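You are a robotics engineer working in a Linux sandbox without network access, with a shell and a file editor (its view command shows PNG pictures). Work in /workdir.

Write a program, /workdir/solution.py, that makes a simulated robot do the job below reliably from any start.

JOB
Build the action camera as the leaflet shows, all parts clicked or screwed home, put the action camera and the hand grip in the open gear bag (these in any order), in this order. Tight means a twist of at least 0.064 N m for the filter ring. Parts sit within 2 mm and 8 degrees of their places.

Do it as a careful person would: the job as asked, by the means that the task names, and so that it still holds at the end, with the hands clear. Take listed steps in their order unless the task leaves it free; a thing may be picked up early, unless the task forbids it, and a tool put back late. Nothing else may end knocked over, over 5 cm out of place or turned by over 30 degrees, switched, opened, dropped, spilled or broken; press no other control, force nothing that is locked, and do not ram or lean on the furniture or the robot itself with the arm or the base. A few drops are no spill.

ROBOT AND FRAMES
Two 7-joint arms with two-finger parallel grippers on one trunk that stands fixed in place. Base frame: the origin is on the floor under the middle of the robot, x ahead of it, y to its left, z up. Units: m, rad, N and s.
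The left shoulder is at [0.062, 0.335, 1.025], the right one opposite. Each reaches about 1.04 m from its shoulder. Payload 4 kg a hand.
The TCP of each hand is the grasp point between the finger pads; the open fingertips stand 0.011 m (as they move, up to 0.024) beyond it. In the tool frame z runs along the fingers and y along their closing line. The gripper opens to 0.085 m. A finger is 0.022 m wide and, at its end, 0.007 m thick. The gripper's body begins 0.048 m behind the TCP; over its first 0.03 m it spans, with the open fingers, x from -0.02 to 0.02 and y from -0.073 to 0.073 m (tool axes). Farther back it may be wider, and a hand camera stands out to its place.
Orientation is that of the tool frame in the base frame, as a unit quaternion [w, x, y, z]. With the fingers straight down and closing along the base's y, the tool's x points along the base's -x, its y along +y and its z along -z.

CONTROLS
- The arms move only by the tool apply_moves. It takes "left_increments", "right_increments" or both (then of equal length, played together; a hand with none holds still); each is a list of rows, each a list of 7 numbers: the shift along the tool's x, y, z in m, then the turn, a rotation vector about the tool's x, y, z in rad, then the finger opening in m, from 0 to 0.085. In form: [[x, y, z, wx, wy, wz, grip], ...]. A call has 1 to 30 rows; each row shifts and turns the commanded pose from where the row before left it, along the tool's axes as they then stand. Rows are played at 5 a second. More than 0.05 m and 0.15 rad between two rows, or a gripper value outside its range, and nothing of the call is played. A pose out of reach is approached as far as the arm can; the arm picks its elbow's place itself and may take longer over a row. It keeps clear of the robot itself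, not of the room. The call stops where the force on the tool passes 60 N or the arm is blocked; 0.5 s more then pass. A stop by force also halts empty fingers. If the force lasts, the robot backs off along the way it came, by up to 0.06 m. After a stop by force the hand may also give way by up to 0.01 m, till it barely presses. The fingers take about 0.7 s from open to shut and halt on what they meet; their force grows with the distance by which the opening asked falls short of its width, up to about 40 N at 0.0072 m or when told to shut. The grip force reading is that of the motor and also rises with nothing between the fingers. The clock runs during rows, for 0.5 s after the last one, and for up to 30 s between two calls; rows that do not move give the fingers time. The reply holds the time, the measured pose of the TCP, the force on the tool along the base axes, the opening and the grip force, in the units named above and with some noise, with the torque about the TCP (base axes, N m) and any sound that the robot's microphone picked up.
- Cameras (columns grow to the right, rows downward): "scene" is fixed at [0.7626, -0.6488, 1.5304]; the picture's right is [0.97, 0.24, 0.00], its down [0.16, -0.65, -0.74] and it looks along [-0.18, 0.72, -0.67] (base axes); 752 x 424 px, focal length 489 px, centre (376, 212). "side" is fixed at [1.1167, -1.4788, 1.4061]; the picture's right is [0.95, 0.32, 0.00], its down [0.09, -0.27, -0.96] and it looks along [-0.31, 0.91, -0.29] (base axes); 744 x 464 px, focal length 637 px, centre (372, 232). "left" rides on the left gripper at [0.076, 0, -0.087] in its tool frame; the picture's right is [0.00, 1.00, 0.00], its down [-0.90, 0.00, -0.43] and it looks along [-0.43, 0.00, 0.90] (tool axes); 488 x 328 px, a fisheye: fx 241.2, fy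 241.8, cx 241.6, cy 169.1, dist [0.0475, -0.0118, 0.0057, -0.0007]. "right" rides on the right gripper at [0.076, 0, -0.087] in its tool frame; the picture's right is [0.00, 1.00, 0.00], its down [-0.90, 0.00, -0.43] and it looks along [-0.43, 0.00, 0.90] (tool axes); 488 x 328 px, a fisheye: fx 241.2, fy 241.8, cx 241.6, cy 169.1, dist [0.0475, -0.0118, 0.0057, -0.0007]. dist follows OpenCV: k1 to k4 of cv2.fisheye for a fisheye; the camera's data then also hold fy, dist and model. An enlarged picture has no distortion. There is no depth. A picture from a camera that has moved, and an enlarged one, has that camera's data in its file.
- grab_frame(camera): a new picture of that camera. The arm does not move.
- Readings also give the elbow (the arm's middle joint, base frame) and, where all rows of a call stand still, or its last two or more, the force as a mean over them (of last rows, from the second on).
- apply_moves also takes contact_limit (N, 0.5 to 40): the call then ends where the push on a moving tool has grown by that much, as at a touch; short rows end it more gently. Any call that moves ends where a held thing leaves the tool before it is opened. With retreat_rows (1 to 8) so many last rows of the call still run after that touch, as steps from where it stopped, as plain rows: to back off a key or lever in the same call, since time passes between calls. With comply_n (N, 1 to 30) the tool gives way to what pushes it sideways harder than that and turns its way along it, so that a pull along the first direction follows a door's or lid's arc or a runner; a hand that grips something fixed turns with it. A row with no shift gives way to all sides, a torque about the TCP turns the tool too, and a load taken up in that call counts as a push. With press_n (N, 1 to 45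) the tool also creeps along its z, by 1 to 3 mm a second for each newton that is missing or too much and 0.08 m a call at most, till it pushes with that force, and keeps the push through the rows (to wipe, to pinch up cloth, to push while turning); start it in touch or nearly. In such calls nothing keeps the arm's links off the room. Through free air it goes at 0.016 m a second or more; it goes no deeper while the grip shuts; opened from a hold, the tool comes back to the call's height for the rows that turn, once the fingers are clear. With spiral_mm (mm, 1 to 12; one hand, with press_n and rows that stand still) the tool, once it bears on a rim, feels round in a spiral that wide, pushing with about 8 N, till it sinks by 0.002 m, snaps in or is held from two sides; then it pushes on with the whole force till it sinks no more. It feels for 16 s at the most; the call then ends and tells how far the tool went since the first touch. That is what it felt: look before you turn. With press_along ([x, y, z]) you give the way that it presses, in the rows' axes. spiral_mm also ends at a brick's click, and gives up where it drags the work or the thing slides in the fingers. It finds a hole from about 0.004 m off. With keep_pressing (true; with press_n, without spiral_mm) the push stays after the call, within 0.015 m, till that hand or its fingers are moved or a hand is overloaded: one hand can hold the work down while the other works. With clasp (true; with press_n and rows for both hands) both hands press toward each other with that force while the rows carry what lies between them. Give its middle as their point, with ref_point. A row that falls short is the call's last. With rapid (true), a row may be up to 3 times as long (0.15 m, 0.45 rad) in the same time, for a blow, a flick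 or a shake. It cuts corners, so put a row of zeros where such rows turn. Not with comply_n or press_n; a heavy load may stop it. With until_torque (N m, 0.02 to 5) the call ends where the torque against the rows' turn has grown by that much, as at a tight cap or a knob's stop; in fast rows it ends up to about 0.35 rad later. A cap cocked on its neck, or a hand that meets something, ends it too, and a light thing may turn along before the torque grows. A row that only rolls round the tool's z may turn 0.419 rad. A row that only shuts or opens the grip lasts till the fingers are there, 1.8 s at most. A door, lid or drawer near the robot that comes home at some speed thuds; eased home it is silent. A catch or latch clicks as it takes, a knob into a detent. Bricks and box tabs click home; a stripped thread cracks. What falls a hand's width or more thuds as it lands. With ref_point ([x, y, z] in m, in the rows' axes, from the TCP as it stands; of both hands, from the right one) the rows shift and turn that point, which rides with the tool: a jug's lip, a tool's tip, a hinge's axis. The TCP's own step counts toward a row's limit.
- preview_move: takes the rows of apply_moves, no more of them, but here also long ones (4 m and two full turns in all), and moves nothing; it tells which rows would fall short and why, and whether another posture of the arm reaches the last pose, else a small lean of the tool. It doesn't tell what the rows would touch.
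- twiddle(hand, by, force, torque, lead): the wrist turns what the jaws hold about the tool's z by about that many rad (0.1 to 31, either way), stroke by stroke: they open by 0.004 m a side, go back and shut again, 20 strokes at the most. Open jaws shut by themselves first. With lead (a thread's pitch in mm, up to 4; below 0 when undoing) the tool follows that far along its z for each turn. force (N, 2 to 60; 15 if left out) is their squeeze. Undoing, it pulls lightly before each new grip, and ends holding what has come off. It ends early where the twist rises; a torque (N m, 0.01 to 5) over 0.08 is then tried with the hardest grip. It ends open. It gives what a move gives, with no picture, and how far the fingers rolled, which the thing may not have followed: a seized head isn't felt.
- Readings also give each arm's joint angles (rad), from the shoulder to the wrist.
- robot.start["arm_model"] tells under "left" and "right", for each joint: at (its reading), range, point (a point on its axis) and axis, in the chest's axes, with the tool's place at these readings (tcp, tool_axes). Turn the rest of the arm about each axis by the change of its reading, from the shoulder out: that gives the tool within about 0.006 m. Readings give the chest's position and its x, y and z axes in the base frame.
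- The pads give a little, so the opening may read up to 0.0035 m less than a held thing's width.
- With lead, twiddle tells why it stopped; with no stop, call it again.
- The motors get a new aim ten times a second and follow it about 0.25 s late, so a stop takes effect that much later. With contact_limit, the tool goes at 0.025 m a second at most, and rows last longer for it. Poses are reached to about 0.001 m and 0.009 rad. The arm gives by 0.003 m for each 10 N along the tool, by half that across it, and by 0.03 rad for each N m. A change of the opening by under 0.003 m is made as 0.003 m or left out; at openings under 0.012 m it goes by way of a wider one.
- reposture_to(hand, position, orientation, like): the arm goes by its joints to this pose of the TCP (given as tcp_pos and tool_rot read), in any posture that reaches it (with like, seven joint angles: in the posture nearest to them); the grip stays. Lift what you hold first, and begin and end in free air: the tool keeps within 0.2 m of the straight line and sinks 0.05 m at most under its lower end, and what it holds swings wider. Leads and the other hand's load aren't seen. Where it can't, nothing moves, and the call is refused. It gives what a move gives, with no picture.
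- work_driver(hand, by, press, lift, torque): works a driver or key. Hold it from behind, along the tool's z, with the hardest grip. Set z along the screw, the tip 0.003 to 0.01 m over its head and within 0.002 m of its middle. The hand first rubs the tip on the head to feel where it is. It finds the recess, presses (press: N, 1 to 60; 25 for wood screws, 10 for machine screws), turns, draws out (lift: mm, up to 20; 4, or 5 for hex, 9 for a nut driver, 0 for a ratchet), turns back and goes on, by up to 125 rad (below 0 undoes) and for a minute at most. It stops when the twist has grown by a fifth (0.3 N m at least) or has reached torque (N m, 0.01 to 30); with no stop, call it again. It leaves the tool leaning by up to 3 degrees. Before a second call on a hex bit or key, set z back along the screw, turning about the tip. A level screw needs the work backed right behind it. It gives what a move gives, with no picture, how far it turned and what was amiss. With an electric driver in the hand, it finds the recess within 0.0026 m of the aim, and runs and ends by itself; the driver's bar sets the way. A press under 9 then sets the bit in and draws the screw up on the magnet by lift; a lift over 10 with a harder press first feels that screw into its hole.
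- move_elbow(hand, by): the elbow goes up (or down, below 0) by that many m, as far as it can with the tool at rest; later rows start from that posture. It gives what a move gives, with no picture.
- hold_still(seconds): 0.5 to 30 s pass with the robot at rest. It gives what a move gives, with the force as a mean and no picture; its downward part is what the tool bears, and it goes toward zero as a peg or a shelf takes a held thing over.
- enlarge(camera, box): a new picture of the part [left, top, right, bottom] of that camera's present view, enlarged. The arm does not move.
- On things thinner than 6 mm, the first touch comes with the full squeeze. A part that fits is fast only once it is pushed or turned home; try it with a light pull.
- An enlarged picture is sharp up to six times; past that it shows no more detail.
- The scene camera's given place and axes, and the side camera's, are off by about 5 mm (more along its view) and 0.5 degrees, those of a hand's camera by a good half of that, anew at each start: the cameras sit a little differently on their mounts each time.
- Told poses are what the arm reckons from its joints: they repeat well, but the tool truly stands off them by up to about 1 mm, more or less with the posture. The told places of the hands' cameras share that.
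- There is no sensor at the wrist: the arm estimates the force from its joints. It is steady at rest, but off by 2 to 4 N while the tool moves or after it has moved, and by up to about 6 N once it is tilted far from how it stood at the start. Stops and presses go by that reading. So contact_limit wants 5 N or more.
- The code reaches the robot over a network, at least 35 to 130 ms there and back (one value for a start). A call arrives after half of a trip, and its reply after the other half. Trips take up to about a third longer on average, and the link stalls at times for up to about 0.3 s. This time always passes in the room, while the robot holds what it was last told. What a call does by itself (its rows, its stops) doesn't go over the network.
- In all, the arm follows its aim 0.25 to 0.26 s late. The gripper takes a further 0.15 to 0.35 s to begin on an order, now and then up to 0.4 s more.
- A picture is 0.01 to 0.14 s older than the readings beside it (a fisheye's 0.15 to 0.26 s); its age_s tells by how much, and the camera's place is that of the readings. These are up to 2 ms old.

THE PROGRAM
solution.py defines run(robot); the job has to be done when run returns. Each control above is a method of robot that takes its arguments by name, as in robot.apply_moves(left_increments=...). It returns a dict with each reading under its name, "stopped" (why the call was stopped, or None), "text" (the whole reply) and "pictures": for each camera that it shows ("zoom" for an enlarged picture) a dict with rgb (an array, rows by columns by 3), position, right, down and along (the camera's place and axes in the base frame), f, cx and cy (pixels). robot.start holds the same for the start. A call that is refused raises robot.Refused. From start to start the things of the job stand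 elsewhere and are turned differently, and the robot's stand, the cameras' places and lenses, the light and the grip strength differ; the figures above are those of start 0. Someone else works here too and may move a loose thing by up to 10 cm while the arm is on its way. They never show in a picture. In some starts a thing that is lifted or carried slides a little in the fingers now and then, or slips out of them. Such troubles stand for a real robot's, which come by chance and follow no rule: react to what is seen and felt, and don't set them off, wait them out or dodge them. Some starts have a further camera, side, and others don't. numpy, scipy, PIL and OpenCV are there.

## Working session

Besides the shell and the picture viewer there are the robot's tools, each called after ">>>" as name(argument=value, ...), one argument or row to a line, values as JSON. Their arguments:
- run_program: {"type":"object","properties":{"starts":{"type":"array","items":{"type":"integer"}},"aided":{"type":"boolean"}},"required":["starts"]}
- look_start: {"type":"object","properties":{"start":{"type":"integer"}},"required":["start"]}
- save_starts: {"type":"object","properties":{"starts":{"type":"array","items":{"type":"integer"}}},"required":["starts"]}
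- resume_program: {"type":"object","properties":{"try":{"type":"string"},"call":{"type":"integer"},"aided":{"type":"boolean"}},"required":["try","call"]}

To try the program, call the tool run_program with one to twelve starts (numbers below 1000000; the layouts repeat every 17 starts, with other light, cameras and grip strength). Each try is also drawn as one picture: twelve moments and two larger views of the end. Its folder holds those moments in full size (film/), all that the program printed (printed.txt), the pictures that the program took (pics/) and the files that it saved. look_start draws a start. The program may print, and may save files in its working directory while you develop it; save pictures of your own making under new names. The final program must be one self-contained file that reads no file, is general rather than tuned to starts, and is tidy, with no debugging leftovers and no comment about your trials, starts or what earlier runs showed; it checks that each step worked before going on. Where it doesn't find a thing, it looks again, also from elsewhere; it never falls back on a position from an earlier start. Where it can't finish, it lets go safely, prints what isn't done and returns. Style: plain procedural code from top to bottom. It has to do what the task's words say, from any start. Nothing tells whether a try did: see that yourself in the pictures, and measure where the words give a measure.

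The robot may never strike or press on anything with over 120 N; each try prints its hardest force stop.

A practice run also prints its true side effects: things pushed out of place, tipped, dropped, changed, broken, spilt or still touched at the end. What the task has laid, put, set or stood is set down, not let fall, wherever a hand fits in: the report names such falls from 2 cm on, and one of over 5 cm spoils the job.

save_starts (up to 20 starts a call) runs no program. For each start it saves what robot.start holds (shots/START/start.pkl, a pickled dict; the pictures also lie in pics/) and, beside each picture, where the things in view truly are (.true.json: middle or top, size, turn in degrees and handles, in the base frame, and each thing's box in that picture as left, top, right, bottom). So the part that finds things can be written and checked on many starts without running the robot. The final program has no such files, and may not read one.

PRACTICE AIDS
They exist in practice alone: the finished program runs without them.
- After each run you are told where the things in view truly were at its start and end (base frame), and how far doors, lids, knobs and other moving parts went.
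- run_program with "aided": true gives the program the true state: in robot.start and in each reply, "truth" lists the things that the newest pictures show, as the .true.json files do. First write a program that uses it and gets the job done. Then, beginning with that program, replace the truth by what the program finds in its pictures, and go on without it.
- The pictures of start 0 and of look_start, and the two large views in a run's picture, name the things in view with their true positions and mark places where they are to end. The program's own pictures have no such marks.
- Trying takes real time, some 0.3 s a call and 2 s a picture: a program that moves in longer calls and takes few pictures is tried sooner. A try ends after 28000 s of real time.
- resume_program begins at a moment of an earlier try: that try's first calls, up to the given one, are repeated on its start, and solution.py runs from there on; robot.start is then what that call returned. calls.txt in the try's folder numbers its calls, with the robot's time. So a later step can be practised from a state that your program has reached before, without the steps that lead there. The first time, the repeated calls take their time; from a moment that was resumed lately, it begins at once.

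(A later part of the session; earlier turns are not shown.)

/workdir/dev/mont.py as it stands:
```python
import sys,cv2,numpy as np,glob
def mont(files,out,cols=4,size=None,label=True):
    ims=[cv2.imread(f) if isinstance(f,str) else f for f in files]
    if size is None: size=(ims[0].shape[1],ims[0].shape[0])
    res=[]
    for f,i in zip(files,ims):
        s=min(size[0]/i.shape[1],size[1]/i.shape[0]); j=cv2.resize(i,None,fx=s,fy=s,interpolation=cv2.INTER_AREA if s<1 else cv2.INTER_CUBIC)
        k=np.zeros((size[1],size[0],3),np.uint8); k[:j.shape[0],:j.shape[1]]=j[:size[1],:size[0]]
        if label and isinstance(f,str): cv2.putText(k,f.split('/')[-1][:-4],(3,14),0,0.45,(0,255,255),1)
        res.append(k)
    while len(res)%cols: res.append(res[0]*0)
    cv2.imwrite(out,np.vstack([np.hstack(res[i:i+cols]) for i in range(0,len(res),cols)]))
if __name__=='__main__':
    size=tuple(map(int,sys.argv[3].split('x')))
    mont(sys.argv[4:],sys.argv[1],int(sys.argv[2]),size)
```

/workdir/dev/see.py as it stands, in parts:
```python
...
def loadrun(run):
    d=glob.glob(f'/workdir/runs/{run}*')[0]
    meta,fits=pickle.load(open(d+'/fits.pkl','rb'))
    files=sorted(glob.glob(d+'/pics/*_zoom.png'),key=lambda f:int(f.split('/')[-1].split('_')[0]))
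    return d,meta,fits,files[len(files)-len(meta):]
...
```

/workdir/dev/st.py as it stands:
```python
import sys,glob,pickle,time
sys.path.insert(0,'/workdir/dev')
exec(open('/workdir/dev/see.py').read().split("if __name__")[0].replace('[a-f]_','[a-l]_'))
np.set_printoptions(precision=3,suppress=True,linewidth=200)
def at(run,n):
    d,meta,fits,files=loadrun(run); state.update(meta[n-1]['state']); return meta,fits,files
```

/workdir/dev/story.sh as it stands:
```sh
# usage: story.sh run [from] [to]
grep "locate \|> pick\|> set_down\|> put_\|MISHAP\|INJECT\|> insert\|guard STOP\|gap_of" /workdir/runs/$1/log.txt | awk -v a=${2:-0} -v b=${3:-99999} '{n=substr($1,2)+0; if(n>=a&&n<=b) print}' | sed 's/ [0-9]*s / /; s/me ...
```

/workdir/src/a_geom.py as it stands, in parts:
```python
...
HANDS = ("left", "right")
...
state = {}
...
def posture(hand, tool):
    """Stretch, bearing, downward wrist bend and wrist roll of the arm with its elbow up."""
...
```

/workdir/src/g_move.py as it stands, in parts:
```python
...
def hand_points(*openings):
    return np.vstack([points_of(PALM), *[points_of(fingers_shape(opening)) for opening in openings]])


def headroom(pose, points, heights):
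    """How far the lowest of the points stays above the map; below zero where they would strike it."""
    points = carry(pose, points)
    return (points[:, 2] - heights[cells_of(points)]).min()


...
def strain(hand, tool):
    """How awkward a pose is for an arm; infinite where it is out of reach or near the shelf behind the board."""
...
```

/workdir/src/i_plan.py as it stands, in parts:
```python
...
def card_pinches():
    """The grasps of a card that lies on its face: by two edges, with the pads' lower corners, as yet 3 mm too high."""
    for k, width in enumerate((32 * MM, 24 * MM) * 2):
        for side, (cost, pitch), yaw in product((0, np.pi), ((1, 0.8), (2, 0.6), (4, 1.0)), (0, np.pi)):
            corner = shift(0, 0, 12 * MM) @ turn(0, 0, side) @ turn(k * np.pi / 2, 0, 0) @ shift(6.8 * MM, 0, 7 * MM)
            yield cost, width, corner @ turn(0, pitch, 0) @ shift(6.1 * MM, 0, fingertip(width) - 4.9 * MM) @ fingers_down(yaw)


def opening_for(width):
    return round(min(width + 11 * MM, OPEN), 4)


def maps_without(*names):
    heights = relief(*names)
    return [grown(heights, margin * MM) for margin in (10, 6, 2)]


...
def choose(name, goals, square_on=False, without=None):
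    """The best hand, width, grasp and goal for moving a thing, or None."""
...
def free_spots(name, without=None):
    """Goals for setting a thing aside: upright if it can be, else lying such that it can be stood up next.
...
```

```bash
cd /workdir; sh dev/story.sh 024_start94 | cut -c1-220 | head -120; cat dev/grip2.py; cat dev/ed.py
```

```text
[42] locate body = <574.9,-42.3,749.0 y-100.6 t0.1> true [0.575, -0.042, 0.756] -101.0 0 [0.87]
[44] locate card = <541.2,17.1,749.0 y134.9 t0.1> true [0.541, 0.018, 0.761] -45.0 0 [0.79]
[44] > put_aside hand grip [card]
[51] locate hand grip = <524.5,59.7,749.2 y-98.4 t0.0> true [0.524, 0.06, 0.798] 81.0 0 [0.68, 0.66, 0.64, 0.63]
[51] > pick hand grip right 0.034 <0.0,0.0,103.4 y150.0 t0.0>
[58] > set_down <422.0,4.0,749.0 y-120.0 t0.0>
[63] guard STOP <422.0,3.9,851.9 y29.8 t0.2> w 0.0335 in body [ -17.25 -159.39 0.13]
[68] locate card = <541.2,16.9,749.0 y134.9 t0.0> true [0.541, 0.018, 0.761] -45.0 0 [0.77]
[68] > pick card right 0.002 <0.0,0.0,37.4 y-90.0 t0.0>
[75] > insert card <29.0,0.0,4.0 y180.0 t0.0>
[76] INJECT card 3 13 <538.4,-3.1,774.4 y121.1 t0.2>
[78] MISHAP the card slipped out of the fingers
[91] locate body = <574.8,-42.6,749.1 y-100.6 t0.0> true [0.575, -0.042, 0.756] -101.0 0 [0.85]
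[93] locate card = <538.4,-3.7,749.0 y121.1 t0.0> true [0.538, -0.003, 0.761] -59.0 0 [0.9]
[93] > pick card right 0.002 <0.0,0.0,37.4 y-90.0 t0.0>
[102] MISHAP the card slipped out of the fingers
[115] locate body = <575.0,-42.6,748.8 y-100.6 t0.0> true [0.575, -0.042, 0.756] -101.0 0 [0.84]
[124] locate card = <532.5,-2.1,756.0 y21.8 t80.8> true [0.541, -0.01, 0.758] 14.0 78 [0.52, 0.82, 0.83, 0.86]
[124] > put_aside card [card]
[130] locate card = <533.3,-2.0,754.7 y10.8 t76.5> true [0.541, -0.01, 0.758] 14.0 78 [0.41, 0.83, 0.89, 0.92]
[130] > pick card right 0.032 <-24.4,0.0,27.6 y-0.0 t45.8>
[137] guard STOP <542.9,-23.0,780.6 y-30.3 t35.7> w 0.0385 
[139] > set_down <541.3,17.5,752.1 y-45.3 t0.1>
[140] > put_back <0.0,0.0,3.0 y180.0 t0.0>
[143] guard STOP <526.1,32.1,784.3 y-45.1 t45.4> w 0.032 in body [-52.56 -44.31 8.29]
[148] guard STOP <528.0,32.9,785.5 y-44.2 t45.2> w 0.032 in body [-53.72 -42.66 9.27]
[160] locate card = <541.0,17.2,749.0 y134.9 t0.0> true [0.541, 0.018, 0.761] -45.0 0 [0.97]
[160] > pick card right 0.002 <0.0,0.0,37.4 y-90.0 t0.0>
[167] > insert card <29.0,0.0,4.0 y180.0 t0.0>
[178] guard STOP <570.3,-71.1,799.8 y-10.7 t0.3> w 0.002 in body [29.1 0.65 13.81]
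[189] guard STOP <555.7,-67.6,793.1 y-10.1 t23.8> w 0.002 in body [28.76 -0.09 8.62]
[202] guard STOP <556.1,-68.1,793.0 y-10.1 t23.7> w 0.002 in body [28.83 -0.17 8.39]
[213] guard STOP <557.4,-68.3,793.2 y-10.0 t23.9> w 0.002 in body [28.67 0.56 8.57]
[225] guard STOP <558.3,-68.3,792.9 y-10.2 t23.8> w 0.002 in body [28.65 0.73 8.27]
[238] guard STOP <556.2,-68.5,793.1 y-10.2 t24.8> w 0.002 in body [28.64 -0.81 16.06]
[253] guard STOP <556.4,-69.3,792.8 y-10.4 t24.7> w 0.002 in body [29.06 -0.18 16.29]
[266] guard STOP <557.1,-68.7,793.0 y-11.0 t24.4> w 0.002 in body [29.16 0.33 16.19]
[280] guard STOP <556.1,-68.9,792.8 y-11.1 t24.8> w 0.002 in body [28.74 -0.26 16.59]
[296] guard STOP <555.9,-70.4,792.9 y-11.1 t24.5> w 0.002 in body [30.27 -0.19 16.01]
[311] guard STOP <556.1,-69.3,793.1 y-11.3 t24.6> w 0.002 in body [28.72 0.12 16.55]
[318] MISHAP the card doesn't go in
[320] > set_down <571.0,-73.3,761.7 y78.4 t0.5>
[324] guard STOP <557.0,-69.5,793.0 y-11.5 t24.2> w 0.002 in body [28.46 0.88 16.4 ]
[338] locate body = <575.5,-44.6,748.8 y-101.3 t0.0> true [0.577, -0.044, 0.756] -101.0 0 [0.78]
[345] locate card = <572.0,-72.5,757.2 y-101.6 t16.1> true [0.569, -0.072, 0.769] -101.0 16 [0.88, 0.84, 0.98, 0.88]
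[345] > pick card right 0.002 <0.0,0.0,37.4 y90.0 t0.0>
[354] > insert card <29.0,0.0,4.0 y0.0 t0.0>
[355] INJECT card 4 8 <538.8,-67.2,775.6 y-101.5 t0.1>
[357] MISHAP the card slipped out of the fingers
[370] locate body = <576.5,-44.4,749.3 y-101.5 t0.0> true [0.576, -0.044, 0.756] -101.0 0 [0.93]
[377] locate card = <539.9,-48.4,748.6 y-18.0 t88.1> true [0.529, -0.046, 0.75] -155.0 90 [0.76, 0.79, 0.87, 0.93]
[377] > put_aside card [card]
[384] locate card = <540.5,-48.1,750.0 y-107.4 t90.0> true [0.529, -0.046, 0.75] -155.0 90 [0.77, 0.78, 0.84, 0.79]
[384] > pick card right 0.032 <-25.8,0.0,0.0 y0.0 t57.3>
[394] guard STOP <540.7,-48.5,774.0 y-9.3 t32.5> w 0.038 
[396] > set_down <494.0,70.4,750.1 y-60.0 t90.0>
[401] guard STOP <494.4,70.3,774.5 y120.2 t30.7> w 0.032 in body [ -96.52 -104.02 0.36]
[410] locate card = <494.9,70.4,750.3 y-84.9 t90.0> true [0.5, 0.06, 0.75] -158.0 90 [0.82, 0.82, 0.8, 0.7]
[410] > put_aside card [card]
[416] locate card = <494.8,70.4,750.4 y-10.5 t90.0> true [0.5, 0.06, 0.75] -158.0 90 [0.85, 0.85, 0.83, 0.7]
[416] > pick card right 0.032 <-24.4,0.0,27.6 y180.0 t45.8>
[423] guard STOP <507.5,46.5,772.6 y119.2 t44.1> w 0.0385 
[425] > set_down <540.5,15.7,753.5 y-44.7 t0.1>
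[426] INJECT card 5 18 <509.4,56.6,766.4 y-46.4 t62.5>
[428] MISHAP the card slipped out of the fingers
[441] locate body = <577.0,-45.1,749.5 y-101.5 t0.0> true [0.576, -0.044, 0.756] -101.0 0 [0.92]
[448] locate card = <516.7,47.1,749.9 y-68.2 t90.0> true [0.523, 0.038, 0.75] -158.0 90 [0.78, 0.79, 0.73, 0.65]
[448] > put_aside card [card]
[455] locate card = <516.6,46.9,749.9 y113.4 t90.0> true [0.523, 0.038, 0.75] -158.0 90 [0.77, 0.78, 0.71, 0.65]
[455] MISHAP the card can't be got at
exec(open('/workdir/dev/grip1.py').read().split("if __name__")[0])
R=[None]*len(G); R[0::2]=pickle.load(open('/tmp/gr0.pkl','rb')); R[1::2]=pickle.load(open('/tmp/gr1.pkl','rb'))
for o,r in zip(G,R):
    r['piv']=max(r['pivots'],key=lambda f:f[5])
    E={k:err(o,r[k][0]) for k in ('ref','slid','plain','piv')}
    if max(e[0] for e in E.values())>3.5 or max(e[1] for e in E.values())>5:
        print(o['run'][:3],o['run'][9:],o['n'],o['name'][-4:],round(o['width']*1e3),*[f"| {k[:3]} {e[0]:.0f}mm {e[1]:.0f}d s{r[k][1]:.2f} n{r[k][2]:.0f} m{r[k][4]:.2f} w{r[k][5]/1e9:.1f}" for k,e in E.items()])
def edit(p,*pairs):
    s=open(p).read()
    for a,b in pairs:
        assert s.count(a)==1,(p,a,s.count(a))
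        s=s.replace(a,b)
    open(p,'w').write(s)
def cut(p,a,b,new=''):
    s=open(p).read(); i=s.index(a); j=s.index(b,i) if b else len(s)
    open(p,'w').write(s[:i]+new+s[j:])
```

```bash
cd /workdir; ls runs | tail -15; awk -F'[][]' '$2>=160 && $2<=256' runs/024_start94/log.txt | cut -c1-200 | head -80; cat dev/grip0.py dev/grip1.py; cat dev/see.py
```

```text
021_start71
022_start71
023_start71
024_start83
024_start84
024_start85
024_start86
024_start87
024_start88
024_start89
024_start90
024_start91
024_start92
024_start93
024_start94
[160] 350s  locate memory card =  <541.0,17.2,749.0 y134.9 t0.0> true [0.541, 0.018, 0.761] -45.0 0 [0.97] 0.6s
[160] 350s  > pick memory card right 0.002 <0.0,0.0,37.4 y-90.0 t0.0>
[162] 354s   measure memory card pic46 = True <539.5,15.3,749.7 y134.9 t0.0> d=[-1.42 -1.89  0.65] [0.68] 0.2s
[164] 357s   guard <539.4,15.5,789.8 y44.7 t0.0> F [1.8, -0.6, 0.3] Tz 0.09 w 0.0127 
[165] 358s   settle [ 0.41 -0.05  0.55] [-0.02 -0.    0.23] calls 1
[167] 361s  > insert memory card <29.0,0.0,4.0 y180.0 t0.0>
[169] 364s   measure_grip pic47 = True d=[ 0.54 -0.    0.05] r=[ 0.   -0.11 -0.  ] [0.93, 0.96] 0.2s
[169] 364s   measure body pic47 = True <575.5,-42.7,748.7 y-100.6 t0.1> d=[ 0.48 -0.08 -0.14] [0.84] 0.3s
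[171] 368s   guard <570.2,-71.6,803.5 y-10.6 t0.2> F [1.8, -0.3, 0.5] Tz 0.11 w 0.002 in body [29.49  0.16 17.76]
[172] 368s   measure_grip pic48 = True d=[ 0.05  0.02 -0.03] r=[-0.   -0.01  0.  ] [0.85, 0.85] 0.3s
[172] 368s   measure body pic48 = True <575.2,-42.4,748.9 y-100.6 t0.0> d=[-0.27  0.24  0.28] [0.73] 0.0s
[177] 373s   settle [ 0.1   0.11 -0.61] [-0.08 -0.01 -0.01] calls 5
[178] 375s   guard STOP <570.3,-71.1,799.8 y-10.7 t0.3> F [0.5, 0.1, 1.9] Tz 0.12 w 0.002 in body [29.1   0.65 13.81]
[179] 377s   press 10 <571.2,-70.7,799.6 y-10.7 t0.8> F [-1.3, -0.1, 9.8] Tz 0.19 w 0.002 in body [28.51  1.76 13.62]
[184] 381s   settle [-0.17 -0.24  0.79] [-0.32 -0.21 -0.35] calls 1
[185] 381s   measure_grip pic49 = True d=[-0.67  0.02  1.66] r=[ -0.02 -23.78   0.04] [0.75, 0.83] 0.2s
[185] 381s   measure body pic49 = True <575.6,-42.0,748.8 y-100.3 t0.0> d=[ 0.44  0.37 -0.16] [0.79] 0.0s
[188] 385s   settle [-0.07 -0.03  0.02] [-0.   -0.25 -0.28] calls 3
[189] 387s   guard STOP <555.7,-67.6,793.1 y-10.1 t23.8> F [1.6, -0.5, 1.3] Tz 0.01 w 0.002 in body [28.76 -0.09  8.62]
[190] 389s   press 10 <557.2,-67.5,792.9 y-10.0 t23.6> F [-1.3, -1.1, 9.6] Tz -0.03 w 0.002 in body [28.31  1.29  8.38]
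[194] 393s   settle [-0.58  0.4  -0.65] [-0.23 -0.25  0.25] calls 1
[195] 393s   measure_grip pic50 = True d=[ 0.03 -0.07 -0.01] r=[-0.02  0.09 -0.01] [0.81, 0.92] 0.2s
[195] 393s   measure body pic50 = True <576.2,-42.2,748.9 y-100.3 t0.0> d=[ 0.57 -0.16  0.15] [0.79] 0.0s
[201] 399s   settle [-0.15 -0.13 -0.4 ] [ 0.28 -0.06 -0.05] calls 6
[202] 401s   guard STOP <556.1,-68.1,793.0 y-10.1 t23.7> F [1.0, -0.2, 2.4] Tz 0.09 w 0.002 in body [28.83 -0.17  8.39]
[203] 403s   press 10 <557.8,-68.1,792.9 y-10.3 t23.7> F [-1.0, 0.1, 8.1] Tz 0.15 w 0.002 in body [28.39  1.49  8.29]
[209] 409s   settle [-0.41 -0.21 -0.29] [-0.34  0.12  0.18] calls 1
[210] 409s   measure_grip pic51 = True d=[ 0.01  0.01 -0.02] r=[ 0.01 -0.03  0.  ] [0.69, 0.6] 0.2s
[210] 409s   measure body pic51 = True <576.7,-42.7,749.0 y-100.2 t0.0> d=[ 0.5  -0.52  0.08] [0.81] 0.0s
[212] 411s   settle [0.08 0.15 0.96] [-0.2   0.06 -0.09] calls 2
[213] 413s   guard STOP <557.4,-68.3,793.2 y-10.0 t23.9> F [3.7, -0.1, 2.5] Tz 0.12 w 0.002 in body [28.67  0.56  8.57]
[214] 415s   press 10 <558.9,-68.0,792.9 y-10.1 t23.9> F [-0.2, -1.1, 10.4] Tz 0.09 w 0.002 in body [28.04  1.98  8.27]
[218] 418s   settle [-0.31  0.61 -0.3 ] [ 0.21 -0.09  0.12] calls 1
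[219] 418s   measure_grip pic52 = True d=[-0.01 -0.   -0.02] r=[-0.01  0.07  0.01] [0.83, 0.92] 0.2s
[219] 418s   measure body pic52 = True <577.3,-42.7,749.0 y-100.0 t0.0> d=[ 0.58  0.02 -0.02] [0.78] 0.0s
[224] 424s   settle [-0.29 -0.17  0.46] [-0.27  0.15  0.16] calls 5
[225] 426s   guard STOP <558.3,-68.3,792.9 y-10.2 t23.8> F [0.1, -1.4, 1.8] Tz 0.13 w 0.002 in body [28.65  0.73  8.27]
[226] 428s   press 10 <559.6,-68.4,793.0 y-10.1 t23.7> F [-3.8, -2.2, 10.2] Tz 0.14 w 0.002 in body [28.36  2.02  8.36]
[233] 434s   settle [ 0.72  0.09 -0.08] [-0.26  0.01  0.04] calls 4
[234] 434s   measure_grip pic53 = True d=[ 3.07  0.06 -6.72] r=[ 0.   -1.01  0.08] [0.57, 0.79] 0.2s
[234] 434s   measure body pic53 = True <577.4,-43.1,749.1 y-100.3 t0.0> d=[ 0.16 -0.41  0.07] [0.76] 0.0s
[237] 438s   settle [ 0.08  0.22 -0.37] [0.22 0.13 0.13] calls 3
[238] 440s   guard STOP <556.2,-68.5,793.1 y-10.2 t24.8> F [2.3, -0.9, 2.6] Tz 0.05 w 0.002 in body [28.64 -0.81 16.06]
[239] 442s   press 10 <558.2,-68.3,792.8 y-10.3 t24.7> F [-0.7, -1.8, 11.1] Tz 0.1 w 0.002 in body [28.04  1.07 15.73]
[245] 448s   settle [-0.29  0.55  0.46] [-0.45 -0.14 -0.14] calls 2
[246] 448s   measure_grip pic54 = True d=[ 0.03  0.02 -0.05] r=[-0.01  0.07  0.03] [0.72, 0.73] 0.2s
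[246] 448s   measure body pic54 = True <577.2,-43.7,748.6 y-100.7 t0.0> d=[-0.21 -0.56 -0.5 ] [0.65] 0.0s
[252] 454s   settle [ 0.52  0.18 -0.52] [ 0.12  0.1  -0.05] calls 6
[253] 455s   guard STOP <556.4,-69.3,792.8 y-10.4 t24.7> F [2.6, -0.7, 3.5] Tz -0.07 w 0.002 in body [29.06 -0.18 16.29]
[254] 457s   press 10 <558.0,-68.9,792.8 y-10.5 t24.7> F [0.0, -1.0, 9.4] Tz -0.08 w 0.002 in body [28.24  1.31 16.28]
# collects held-thing pictures with truth
exec(open('/workdir/dev/st.py').read())
TRUE = {'body': 'action camera', 'battery': 'camera battery'}
out=[]
for d in sorted(glob.glob('/workdir/runs/02[034]_*')+glob.glob('/workdir/runs/019_*')):
    try: d,meta,fits,files=loadrun(d.split('/')[-1])
    except Exception as e: continue
    ns=sorted({f['n'] for f in fits if f['by']=='measure_grip'}); last=-9
    for n in ns:
        m=meta[n-1]; st=m['state']; name=st['held']; t=m['truth'].get(TRUE.get(name,name))
        first=n>last+1; last=n
        if not t or not first: continue
        out.append(dict(run=d.split('/')[-1],n=n,file=files[n-1],meta={k:v for k,v in m.items() if k not in('state','truth')},name=name,t=t,grip=st['grip'],shape=st['shapes'][name],mount=st['mount'],width=st['width'],fitted=len(st['fitted'])))
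pickle.dump(out,open('/tmp/grips.pkl','wb')); print(len(out))
import collections; print(collections.Counter((o['name'],round(o['width']*1e3)) for o in out))
exec(open('/workdir/dev/st.py').read())
G=pickle.load(open('/tmp/grips.pkl','rb'))
def pic_of(o):
    m=o['meta']; rgb=cv2.imread(o['file'])[...,::-1]
    p=dict(m,rgb=rgb,image=(cv2.GaussianBlur(rgb.astype(np.float32),(0,0),0.7)/m['tint']).astype(np.float32),free=np.ones(rgb.shape[:2],bool))
    p['blinds']=moved(p['tool'],fingers_shape(round(p['w'],4)))['solids']; return masked(p,p['blinds'],1.5*MM)
def err(o,grip):
    pose=o['meta']['tool']@grip; pts=carry(pose,o['shape']['edges'][:,:3])
    e=(pts.min(0)+pts.max(0))/2-o['t']['centre']
    return np.linalg.norm(e)*1e3, abs(np.degrees(np.arccos(min(abs(pose[2,2]),1)))-min(o['t']['tilt'],180-o['t']['tilt']))
def variants(o):
    state['mount']=o['mount']; p=pic_of(o); shape=o['shape']; known=o['grip']
    p=dict(p,tool=np.eye(4),blinds=fingers_shape(round(p['w'],4))['solids'])
    doubt = np.array([1.5 * MM, 0.3 * MM, 0.7 * MM, 0.004, 0.02, 0.004])
    out={'known':(known,0,0)}
    plain=dict(p,colours=np.full((len(COLOURS),*p['free'].shape),0.4,np.float32))
    def fin(pose):
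        pose,share=refine(shape,pose,p,doubt); n,pull,trust=edge_terms(shape,pose,p,1)
        return pose,share,trust.sum(),len(trust),match(shape,pose[None],[plain],0.3*MM,400)[0],np.trace(n[:3,:3])
    out['ref']=fin(known)
    steps = np.array([(x, 0, z, 0, pitch, 0) for x, z in square(9 * MM, 3 * MM) for pitch in np.arange(-0.45, 0.5, 0.15)])
    starts = nudged(np.tile(known, (len(steps), 1, 1)), steps, middle_of(shape))
    for k,q in (('slid',p),('plain',plain)):
        out[k]=fin(search(shape, starts, [q], 2 * MM, np.array([4 * MM, 0.5 * MM, 4 * MM, 0, 0.2, 0]), 6)[0])
    piv=shift(0,0,fingertip(o['width'])-5*MM)
    out['pivots']=[fin(piv@turn(0,a,0)@inverse(piv)@known) for a in np.arange(-0.48,0.5,0.06)]
    return out
if __name__=='__main__':
    k=int(sys.argv[1]); R=[variants(o) for o in G[k::2]]; pickle.dump(R,open(f'/tmp/gr{k}.pkl','wb'))
# usage: see.py run out cols size n[:by] ...   overlays the last fit of each kind on picture n
import sys,pickle,glob,cv2,numpy as np
sys.path.insert(0,'/workdir/dev')
from mont import mont
for _f in sorted(glob.glob('/workdir/src/[a-f]_*.py')): exec(compile(open(_f).read(),_f,'exec'))
def loadrun(run):
    d=glob.glob(f'/workdir/runs/{run}*')[0]
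    meta,fits=pickle.load(open(d+'/fits.pkl','rb'))
    files=sorted(glob.glob(d+'/pics/*_zoom.png'),key=lambda f:int(f.split('/')[-1].split('_')[0]))
    return d,meta,fits,files[len(files)-len(meta):]
def picture_of(meta,files,n):
    m=meta[n-1]; rgb=cv2.imread(files[n-1])[...,::-1]
    tint=m['tint'] if m['tint'] is not None else np.float32(1)
    return dict(m,rgb=rgb,image=(cv2.GaussianBlur(rgb.astype(np.float32),(0,0),0.7)/tint).astype(np.float32),blinds=[],free=np.ones(rgb.shape[:2],bool))
def draw(pic,fits,s=2,gamma=0.6):
    im=np.ascontiguousarray((255*(pic['rgb']/255.)**gamma).astype('uint8')[...,::-1]); im=cv2.resize(im,None,fx=s,fy=s,interpolation=cv2.INTER_CUBIC)
    for f in fits:
        cam=f['tool']@f['mount']; view=inverse(cam)@f['pose']; e=visible_edges(f['shape'],inverse(view)[:3,3])
        e=e[~hidden(carry(f['pose'],e[:,:3]),cam[:3,3],f['blinds'],0.0005)]
        u=pixels(pic,carry(view,e[:,:3])); k=inside(pic,u,0); e=e[k]; u=u[k]
        if not len(u): continue
        n=unit(pixels(pic,carry(view,e[:,:3]+MM*e[:,3:6]))-u)[:,::-1]*(1,-1)
        o,t=edge_offsets(pic,u,n,1.0)
        for q,tt in zip(u,t): cv2.circle(im,tuple(int(v) for v in np.round(((q+.5)*s-.5)*16)),20,(0,255,0) if tt>0.4 else (0,0,255),-1,cv2.LINE_AA,4)
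    cv2.putText(im,f"{pic['n']} "+' '.join(f"{f['by']} {f['share']:.2f}" for f in fits),(5,22),0,0.7,(0,255,255),2)
    return im
if __name__=='__main__':
    d,meta,fits,files=loadrun(sys.argv[1]); ims=[]
    for a in sys.argv[4:]:
        n=int(a.rstrip('-')); best={}
        for f in fits:
            if f['n']==n and not a.endswith('-') and (f['by'] not in best or f['share']>best[f['by']]['share']): best[f['by']]=f
        ims.append(draw(picture_of(meta,files,n),list(best.values())))
    mont(ims,'/tmp/v.png',int(sys.argv[2]),(int(sys.argv[3]),)*2)
```

```bash
cd /workdir; python3 dev/see.py 024_start94 3 520 46 47 48 49 52 53
```

```text
(no output)
```

View /tmp/v.png

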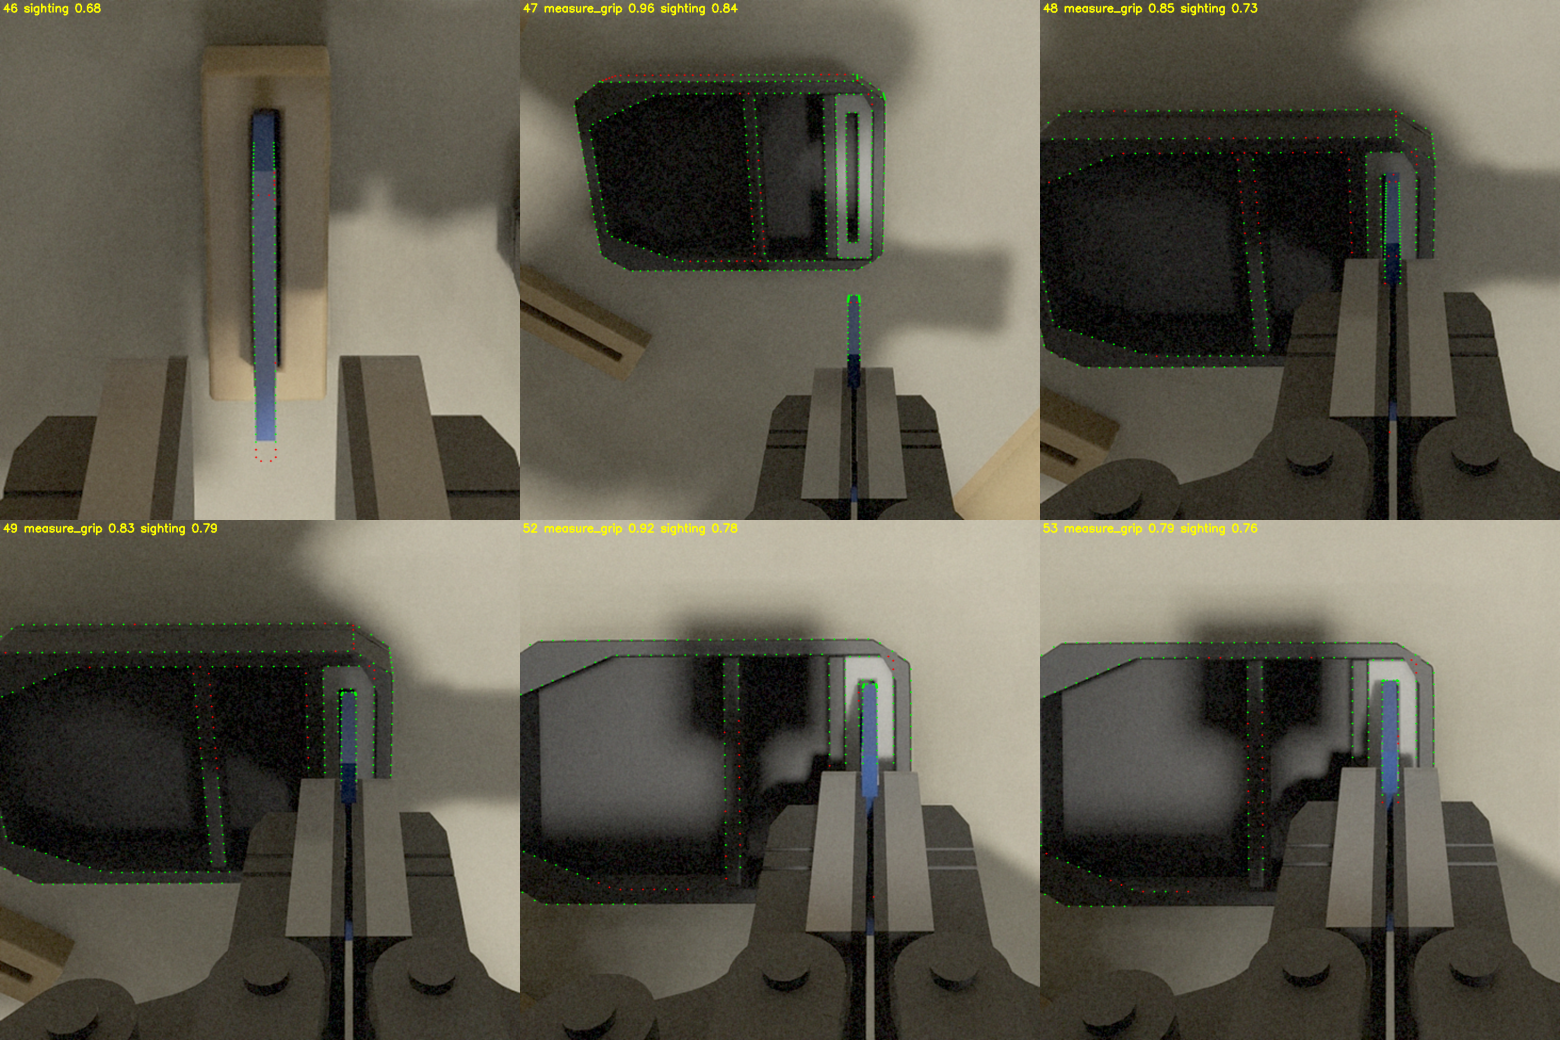

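```bash
cd /workdir; cat dev/st.py; grep -n "^\[45[0-9]\]\|^\[44[0-9]\]" runs/024_start94/log.txt | cut -c1-420; cat dev/plan4.py
```

```text
import sys,glob,pickle,time
sys.path.insert(0,'/workdir/dev')
exec(open('/workdir/dev/see.py').read().split("if __name__")[0].replace('[a-f]_','[a-l]_'))
np.set_printoptions(precision=3,suppress=True,linewidth=200)
def at(run,n):
    d,meta,fits,files=loadrun(run); state.update(meta[n-1]['state']); return meta,fits,files
279:[441] 828s  locate body =  <577.0,-45.1,749.5 y-101.5 t0.0> true [0.576, -0.044, 0.756] -101.0 0 [0.92] 0.6s
280:[448] 845s  locate memory card =  <516.7,47.1,749.9 y-68.2 t90.0> true [0.523, 0.038, 0.75] -158.0 90 [0.78, 0.79, 0.73, 0.65] 3.0s
281:[448] 845s  > put_aside memory card [memory card]
282:[455] 867s   locate memory card =  <516.6,46.9,749.9 y113.4 t90.0> true [0.523, 0.038, 0.75] -158.0 90 [0.77, 0.78, 0.71, 0.65] 3.1s
283:[455] 867s   MISHAP the memory card can't be got at
284:[455] 867s  MISHAP the memory card can't be got at
285:[455] 867s > recover
import sys,re
src_=open('/workdir/dev/plan1.py').read()
exec(src_[:src_.index('for run in RUNS')])
rng=np.random.default_rng(int(sys.argv[1]))
def drop(name,spin,xy):
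    pts=carry(spin,points_of(SHAPES[name])); mid=(pts.min(0)+pts.max(0))/2
    pose=shift(xy[0]-mid[0],xy[1]-mid[1],0)@spin
    return raised(pose,-headroom(pose,points_of(SHAPES[name]),relief(name)))
for run in RUNS[int(sys.argv[1]):int(sys.argv[2])]:
    REC,T=pickle.load(open(run+'/rec.pkl','rb'))
    for name,k in (('memory card',1),)*4+(('memory card',2),):
        LOG=[]; t0=time.time()
        state.update(hand='right',held=None,fitted={},packed=[],shapes=dict(SHAPES))
        state['at']={'board':board_pose(T),'leaflet':leaf_pose(T)@shift(0,-0.096,0),'bag':bag_pose(T),**CL[run[-2:]]}
        state['at']['holder']=state['at']['memory card']
        for n in list(SEATS)[:list(SEATS).index(name)]: del state['at'][n]
        try:
            place_body(name); LOG=[]
            if k<0: state['at']['body']=state['at']['body']
            u=rng.random(); xy=state['at'][name][:2,3]*u+(1-u)*state['at']['body'][:2,3]+rng.normal(0,0.02,2)
            state['at'][name]=drop(name,turn(0,0,rng.uniform(0,6.3))@(rests(name)[k] if k>0 else turn(np.pi,0,0)),xy); z=state['at'][name][2,3]
            goal=fetch(name,seats,square_on=True)
        except Mishap as m: LOG.append('FAIL '+str(m))
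        print(int(run[-2:])%17,name[-4:],k,f'{z:.3f}',' | '.join(re.sub(r'\(.*,','(',l) for l in LOG),f'{time.time()-t0:.0f}s',flush=True)
```

```bash
cd /workdir; cat > /tmp/a.py <<'EOF'
exec(open('/workdir/dev/st.py').read())
d,meta,fits,files=loadrun('024_start94')
m=meta[-1]; state.update(m['state'])
print(len(meta), {k:(v[:3,3]*1e3).round() for k,v in state['at'].items()})
name='memory card'
print(state['at'][name])
maps=maps_without(name)
for hand in HANDS:
  for cost,width,grasp in card_pinches():
    tool=state['at'][name]@grasp
    if tool[2,2]>0: continue
    pts=hand_points(width,opening_for(width))
    print(hand,cost,width,round(strain(hand,tool),2),[round(headroom(tool,pts,h)*1e3,1) for h in maps], np.round(posture(hand,tool),2))
EOF
python3 /tmp/a.py; cat dev/plan1.py
```

```text
102 {'board': array([ 601., -107.,  740.]), 'leaflet': array([772., -38., 740.]), 'bag': array([657., 278., 740.]), 'front cover': array([ 714., -171.,  749.]), 'body': array([577., -45., 749.]), 'battery': array([529., 129., 740.]), 'lens module': array([ 519., -152.,  749.]), 'filter ring': array([ 587., -181.,  749.]), 'lens cap': array([ 690., -268.,  749.]), 'shutter cap': array([ 626., -122.,  749.]), 'hand grip': array([422.,   3., 749.]), 'holder': array([541.,  16., 751.]), 'memory card': array([517.,  47., 750.])}
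[[ 0.     0.833  0.553  0.517]
 [-0.001  0.553 -0.833  0.047]
 [-1.    -0.     0.001  0.75 ]
 [ 0.     0.     0.     1.   ]]
left 1 0.032 inf [np.float64(-7.6), np.float64(-6.1), np.float64(-1.9)] [ 0.77 -0.69  2.28 -0.38]
left 1 0.032 inf [np.float64(-7.6), np.float64(-6.1), np.float64(-1.9)] [ 0.77 -0.69  2.28  2.76]
left 2 0.032 inf [np.float64(-14.7), np.float64(-14.7), np.float64(-14.7)] [ 0.81 -0.71  2.43 -0.41]
left 2 0.032 inf [np.float64(-7.5), np.float64(-6.0), np.float64(-3.4)] [ 0.81 -0.71  2.43  2.73]
left 4 0.032 1.63 [np.float64(-7.5), np.float64(-6.0), np.float64(0.5)] [ 0.72 -0.67  1.88 -0.32]
left 4 0.032 inf [np.float64(-7.5), np.float64(-6.0), np.float64(0.5)] [ 0.72 -0.67  1.88  2.83]
left 1 0.024 1.32 [np.float64(-7.6), np.float64(-7.6), np.float64(-7.6)] [ 0.68 -0.25  1.64  0.71]
left 1 0.024 inf [np.float64(-7.6), np.float64(-7.6), np.float64(-7.6)] [ 0.68 -0.25  1.64 -2.43]
left 2 0.024 inf [np.float64(-83.7), np.float64(-80.2), np.float64(-77.8)] [ 0.71 -0.21  1.95  0.75]
left 2 0.024 inf [np.float64(-83.7), np.float64(-80.2), np.float64(-77.8)] [ 0.71 -0.21  1.95 -2.39]
left 4 0.024 0.54 [np.float64(-7.5), np.float64(-7.5), np.float64(-7.5)] [ 0.64 -0.31  1.37  0.73]
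left 4 0.024 inf [np.float64(-7.5), np.float64(-7.5), np.float64(-7.5)] [ 0.64 -0.31  1.37 -2.41]
left 1 0.032 inf [np.float64(2.8), np.float64(2.8), np.float64(2.8)] [ 0.35 -0.31 -0.53  0.12]
left 1 0.032 inf [np.float64(2.8), np.float64(2.8), np.float64(2.8)] [ 0.35 -0.31 -0.53 -3.02]
left 2 0.032 inf [np.float64(2.9), np.float64(2.9), np.float64(2.9)] [ 0.33 -0.22 -0.92 -0.08]
left 2 0.032 inf [np.float64(2.9), np.float64(2.9), np.float64(2.9)] [ 0.33 -0.22 -0.92  3.06]
left 4 0.032 inf [np.float64(0.4), np.float64(2.9), np.float64(2.9)] [ 0.39 -0.39 -0.15  0.59]
left 4 0.032 inf [np.float64(0.4), np.float64(2.9), np.float64(2.9)] [ 0.39 -0.39 -0.15 -2.55]
left 1 0.024 0.62 [np.float64(-29.3), np.float64(-25.7), np.float64(-19.5)] [ 0.5  -1.01  0.56 -0.69]
left 1 0.024 inf [np.float64(-44.1), np.float64(-43.4), np.float64(-41.2)] [ 0.5  -1.01  0.56  2.45]
left 2 0.024 0.96 [np.float64(-50.8), np.float64(-48.7), np.float64(-46.8)] [ 0.51 -1.09  0.61 -0.52]
left 2 0.024 inf [np.float64(-66.0), np.float64(-63.9), np.float64(-61.2)] [ 0.51 -1.09  0.61  2.62]
left 4 0.024 0.37 [np.float64(-35.7), np.float64(-24.0), np.float64(-6.7)] [ 0.5  -0.91  0.56 -0.96]
left 4 0.024 0.56 [np.float64(-28.1), np.float64(-23.8), np.float64(-22.8)] [ 0.5  -0.91  0.56  2.18]
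right 1 0.032 0.63 [np.float64(-7.6), np.float64(-6.1), np.float64(-1.9)] [ 0.62  0.3   1.12 -0.86]
right 1 0.032 0.85 [np.float64(-7.6), np.float64(-6.1), np.float64(-1.9)] [0.62 0.3  1.12 2.28]
right 2 0.032 1.04 [np.float64(-14.7), np.float64(-14.7), np.float64(-14.7)] [ 0.63  0.23  1.3  -0.78]
right 2 0.032 1.29 [np.float64(-7.5), np.float64(-6.0), np.float64(-3.4)] [0.63 0.23 1.3  2.37]
right 4 0.032 0.38 [np.float64(-7.5), np.float64(-6.0), np.float64(0.5)] [ 0.6   0.38  1.   -1.  ]
right 4 0.032 0.55 [np.float64(-7.5), np.float64(-6.0), np.float64(0.5)] [0.6  0.38 1.   2.14]
right 1 0.024 inf [np.float64(-7.6), np.float64(-7.6), np.float64(-7.6)] [ 0.82  0.65  2.31 -0.09]
right 1 0.024 inf [np.float64(-7.6), np.float64(-7.6), np.float64(-7.6)] [0.82 0.65 2.31 3.05]
right 2 0.024 inf [np.float64(-83.7), np.float64(-80.2), np.float64(-77.8)] [ 0.87  0.65  2.45 -0.1 ]
right 2 0.024 inf [np.float64(-83.7), np.float64(-80.2), np.float64(-77.8)] [0.87 0.65 2.45 3.04]
right 4 0.024 inf [np.float64(-7.5), np.float64(-7.5), np.float64(-7.5)] [ 0.77  0.66  2.16 -0.09]
right 4 0.024 inf [np.float64(-7.5), np.float64(-7.5), np.float64(-7.5)] [0.77 0.66 2.16 3.06]
right 1 0.032 1.03 [np.float64(2.8), np.float64(2.8), np.float64(2.8)] [0.66 1.04 1.38 0.86]
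right 1 0.032 1.25 [np.float64(2.8), np.float64(2.8), np.float64(2.8)] [ 0.66  1.04  1.38 -2.28]
right 2 0.032 1.73 [np.float64(2.9), np.float64(2.9), np.float64(2.9)] [0.68 1.1  1.62 0.83]
right 2 0.032 1.97 [np.float64(2.9), np.float64(2.9), np.float64(2.9)] [ 0.68  1.1   1.62 -2.31]
right 4 0.032 0.45 [np.float64(0.4), np.float64(2.9), np.float64(2.9)] [0.64 0.96 1.2  0.94]
right 4 0.032 0.64 [np.float64(0.4), np.float64(2.9), np.float64(2.9)] [ 0.64  0.96  1.2  -2.2 ]
right 1 0.024 inf [np.float64(-29.3), np.float64(-25.7), np.float64(-19.5)] [ 0.36  0.74 -0.6   0.04]
right 1 0.024 inf [np.float64(-44.1), np.float64(-43.4), np.float64(-41.2)] [ 0.36  0.74 -0.6  -3.1 ]
right 2 0.024 inf [np.float64(-50.8), np.float64(-48.7), np.float64(-46.8)] [ 0.33  0.76 -1.06 -0.02]
right 2 0.024 inf [np.float64(-66.0), np.float64(-63.9), np.float64(-61.2)] [ 0.33  0.76 -1.06  3.12]
right 4 0.024 inf [np.float64(-35.7), np.float64(-24.0), np.float64(-6.7)] [ 0.41  0.72 -0.17  0.28]
right 4 0.024 inf [np.float64(-28.1), np.float64(-23.8), np.float64(-22.8)] [ 0.41  0.72 -0.17 -2.86]
import sys,glob,json,time
for _f in sorted(glob.glob('/workdir/src/[a-l]_*.py')): exec(compile(open(_f).read(),_f,'exec'))
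import pickle
np.set_printoptions(precision=3,suppress=True,linewidth=200)
exec(open('/workdir/dev/vis.py').read().split('def cpose')[0].split('for _f')[0])
src=open('/workdir/dev/vis.py').read(); exec(src[src.index('def true_pose'):src.index('def overlay')]); exec(src[src.index('TRUE='):src.index('def tint_of')])
CL=pickle.load(open('/workdir/dev/closeups.pkl','rb'))
def locate(name): pass
def locate_bag(): pass
def pick(name,hand,width,grasp):
    state['hand']=hand; t=state['at'][name]@grasp; state.update(held=name,width=width,grip=inverse(grasp)); pose=state['at'].pop(name)
    if name=='memory card' and 'holder' not in state['at']: state['at']['holder']=pose; state['shapes'][name]=SHAPES[name]
    maps=[grown(relief(),m*MM) for m in(10,6,2)]
    LOG.append(f"{name.split()[-1][:4]}:{hand[0]} b{np.arccos(-grasp[2,2]):.1f} e{effort(hand,t,width,maps):.1f}"); return True
def tip_out(name): raise Mishap('TIP')
def tcp(): return np.eye(4)
state['grip']=np.eye(4)
def set_down(goal,rise=0.05):
    maps=[grown(relief(),m*MM) for m in(10,6,2)]
    LOG[-1]+=f">({goal[0,3]:.2f},{goal[1,3]:.2f},{goal[2,3]:.3f}{'L' if goal[2,2]<.7 else ''}) e{effort(state['hand'],goal@inverse(state['grip']),state['width'],maps):.1f}"
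    state['at'][state['held']]=goal; state['held']=None
for run in RUNS[int(sys.argv[1]):int(sys.argv[2])]:
    REC,T=pickle.load(open(run+'/rec.pkl','rb')); LOG=[]; t0=time.time()
    state.update(hand='right',held=None,holder=None,fitted={},packed=[],shapes=dict(SHAPES, **{"memory card": joined(SHAPES["holder"], SHAPES["memory card"])}))
    state['at']={'board':board_pose(T),'leaflet':leaf_pose(T)@shift(0,-0.096,0),'bag':bag_pose(T),**CL[run[-2:]]}
    try:
        for name in SEATS:
            place_body(name); goal=fetch(name,seats,square_on=True); set_down(goal); LOG[-1]=LOG[-1].split('>')[0]+'>'+LOG[-1].split()[-1]
            del state['at'][name]; state['fitted'][name]=None
            state['shapes']['body']=exposed(joined(state['shapes']['body'],moved(inverse(state['at']['body'])@goal,SHAPES[name]),overlap=0))
        for name in('body','hand grip'):
            set_down(fetch(name,bag_spots)); state['packed'].append(name)
    except Mishap as m: LOG.append('FAIL '+str(m))
    print(int(run[-2:])%17,' | '.join(LOG),f'{time.time()-t0:.0f}s',flush=True)
```

```bash
cd /workdir; cat > /tmp/a.py <<'EOF'
exec(open('/workdir/dev/st.py').read())
d,meta,fits,files=loadrun('024_start94')
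m=meta[-1]; state.update(m['state'])
name='memory card'
for f in fits[-4:]:
    state['at'][name]=f['pose']
    goals=free_spots(name)
    c=choose(name,goals)
    print(f['share'],f['pose'][:3,3],f['pose'][2,:3],len(goals),c and (c[0],c[1],c[3][:3,3]))
    maps=maps_without(name)
    print([round(headroom(state['at'][name]@grasp,hand_points(width,opening_for(width)),maps[2])*1e3,1) for cost,width,grasp in card_pinches() if (state['at'][name]@grasp)[2,2]<0])
EOF
python3 /tmp/a.py
```

```text
0.7721588114408479 [0.517 0.047 0.75 ] [-1.    -0.     0.001] 282 ('right', 0.032, array([0.494, 0.07 , 0.75 ]))
[np.float64(-1.8), np.float64(-1.8), np.float64(-14.6), np.float64(-3.3), np.float64(-0.3), np.float64(-0.3), np.float64(-7.5), np.float64(-7.5), np.float64(-77.7), np.float64(-77.7), np.float64(-7.4), np.float64(-7.4), np.float64(2.9), np.float64(2.9), np.float64(3.0), np.float64(3.0), np.float64(3.0), np.float64(3.0), np.float64(-23.6), np.float64(-41.1), np.float64(-46.7), np.float64(-61.1), np.float64(-6.6), np.float64(-22.7)]
0.7755805415137808 [0.517 0.047 0.75 ] [1.    0.    0.001] 282 None
[np.float64(-1.9), np.float64(-1.9), np.float64(-14.7), np.float64(-3.4), np.float64(-0.4), np.float64(-0.4), np.float64(-7.6), np.float64(-7.6), np.float64(-77.8), np.float64(-77.8), np.float64(-7.5), np.float64(-7.5), np.float64(2.8), np.float64(2.8), np.float64(2.9), np.float64(2.9), np.float64(2.8), np.float64(2.8), np.float64(-23.7), np.float64(-41.2), np.float64(-46.9), np.float64(-61.2), np.float64(-6.8), np.float64(-22.8)]
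0.707493644862414 [0.517 0.047 0.749] [ 1.    -0.002 -0.001] 282 None
[np.float64(-1.8), np.float64(-1.8), np.float64(-15.7), np.float64(-3.5), np.float64(0.6), np.float64(0.6), np.float64(-8.3), np.float64(-8.3), np.float64(-77.9), np.float64(-77.9), np.float64(-8.2), np.float64(-8.2), np.float64(2.0), np.float64(2.0), np.float64(2.1), np.float64(2.1), np.float64(2.1), np.float64(2.1), np.float64(-24.6), np.float64(-42.1), np.float64(-47.7), np.float64(-62.1), np.float64(-7.5), np.float64(-23.7)]
0.6496591554009098 [0.517 0.048 0.75 ] [ 1.     0.002 -0.004] 282 ('right', 0.032, array([0.541, 0.016, 0.754]))
[np.float64(-0.8), np.float64(-0.8), np.float64(-14.8), np.float64(-2.5), np.float64(1.7), np.float64(1.7), np.float64(-7.2), np.float64(-7.2), np.float64(-78.5), np.float64(-78.5), np.float64(-7.1), np.float64(-7.1), np.float64(3.2), np.float64(3.2), np.float64(3.3), np.float64(3.3), np.float64(3.3), np.float64(3.3), np.float64(-18.8), np.float64(-41.6), np.float64(-43.2), np.float64(-60.5), np.float64(-19.9), np.float64(-22.9)]
```

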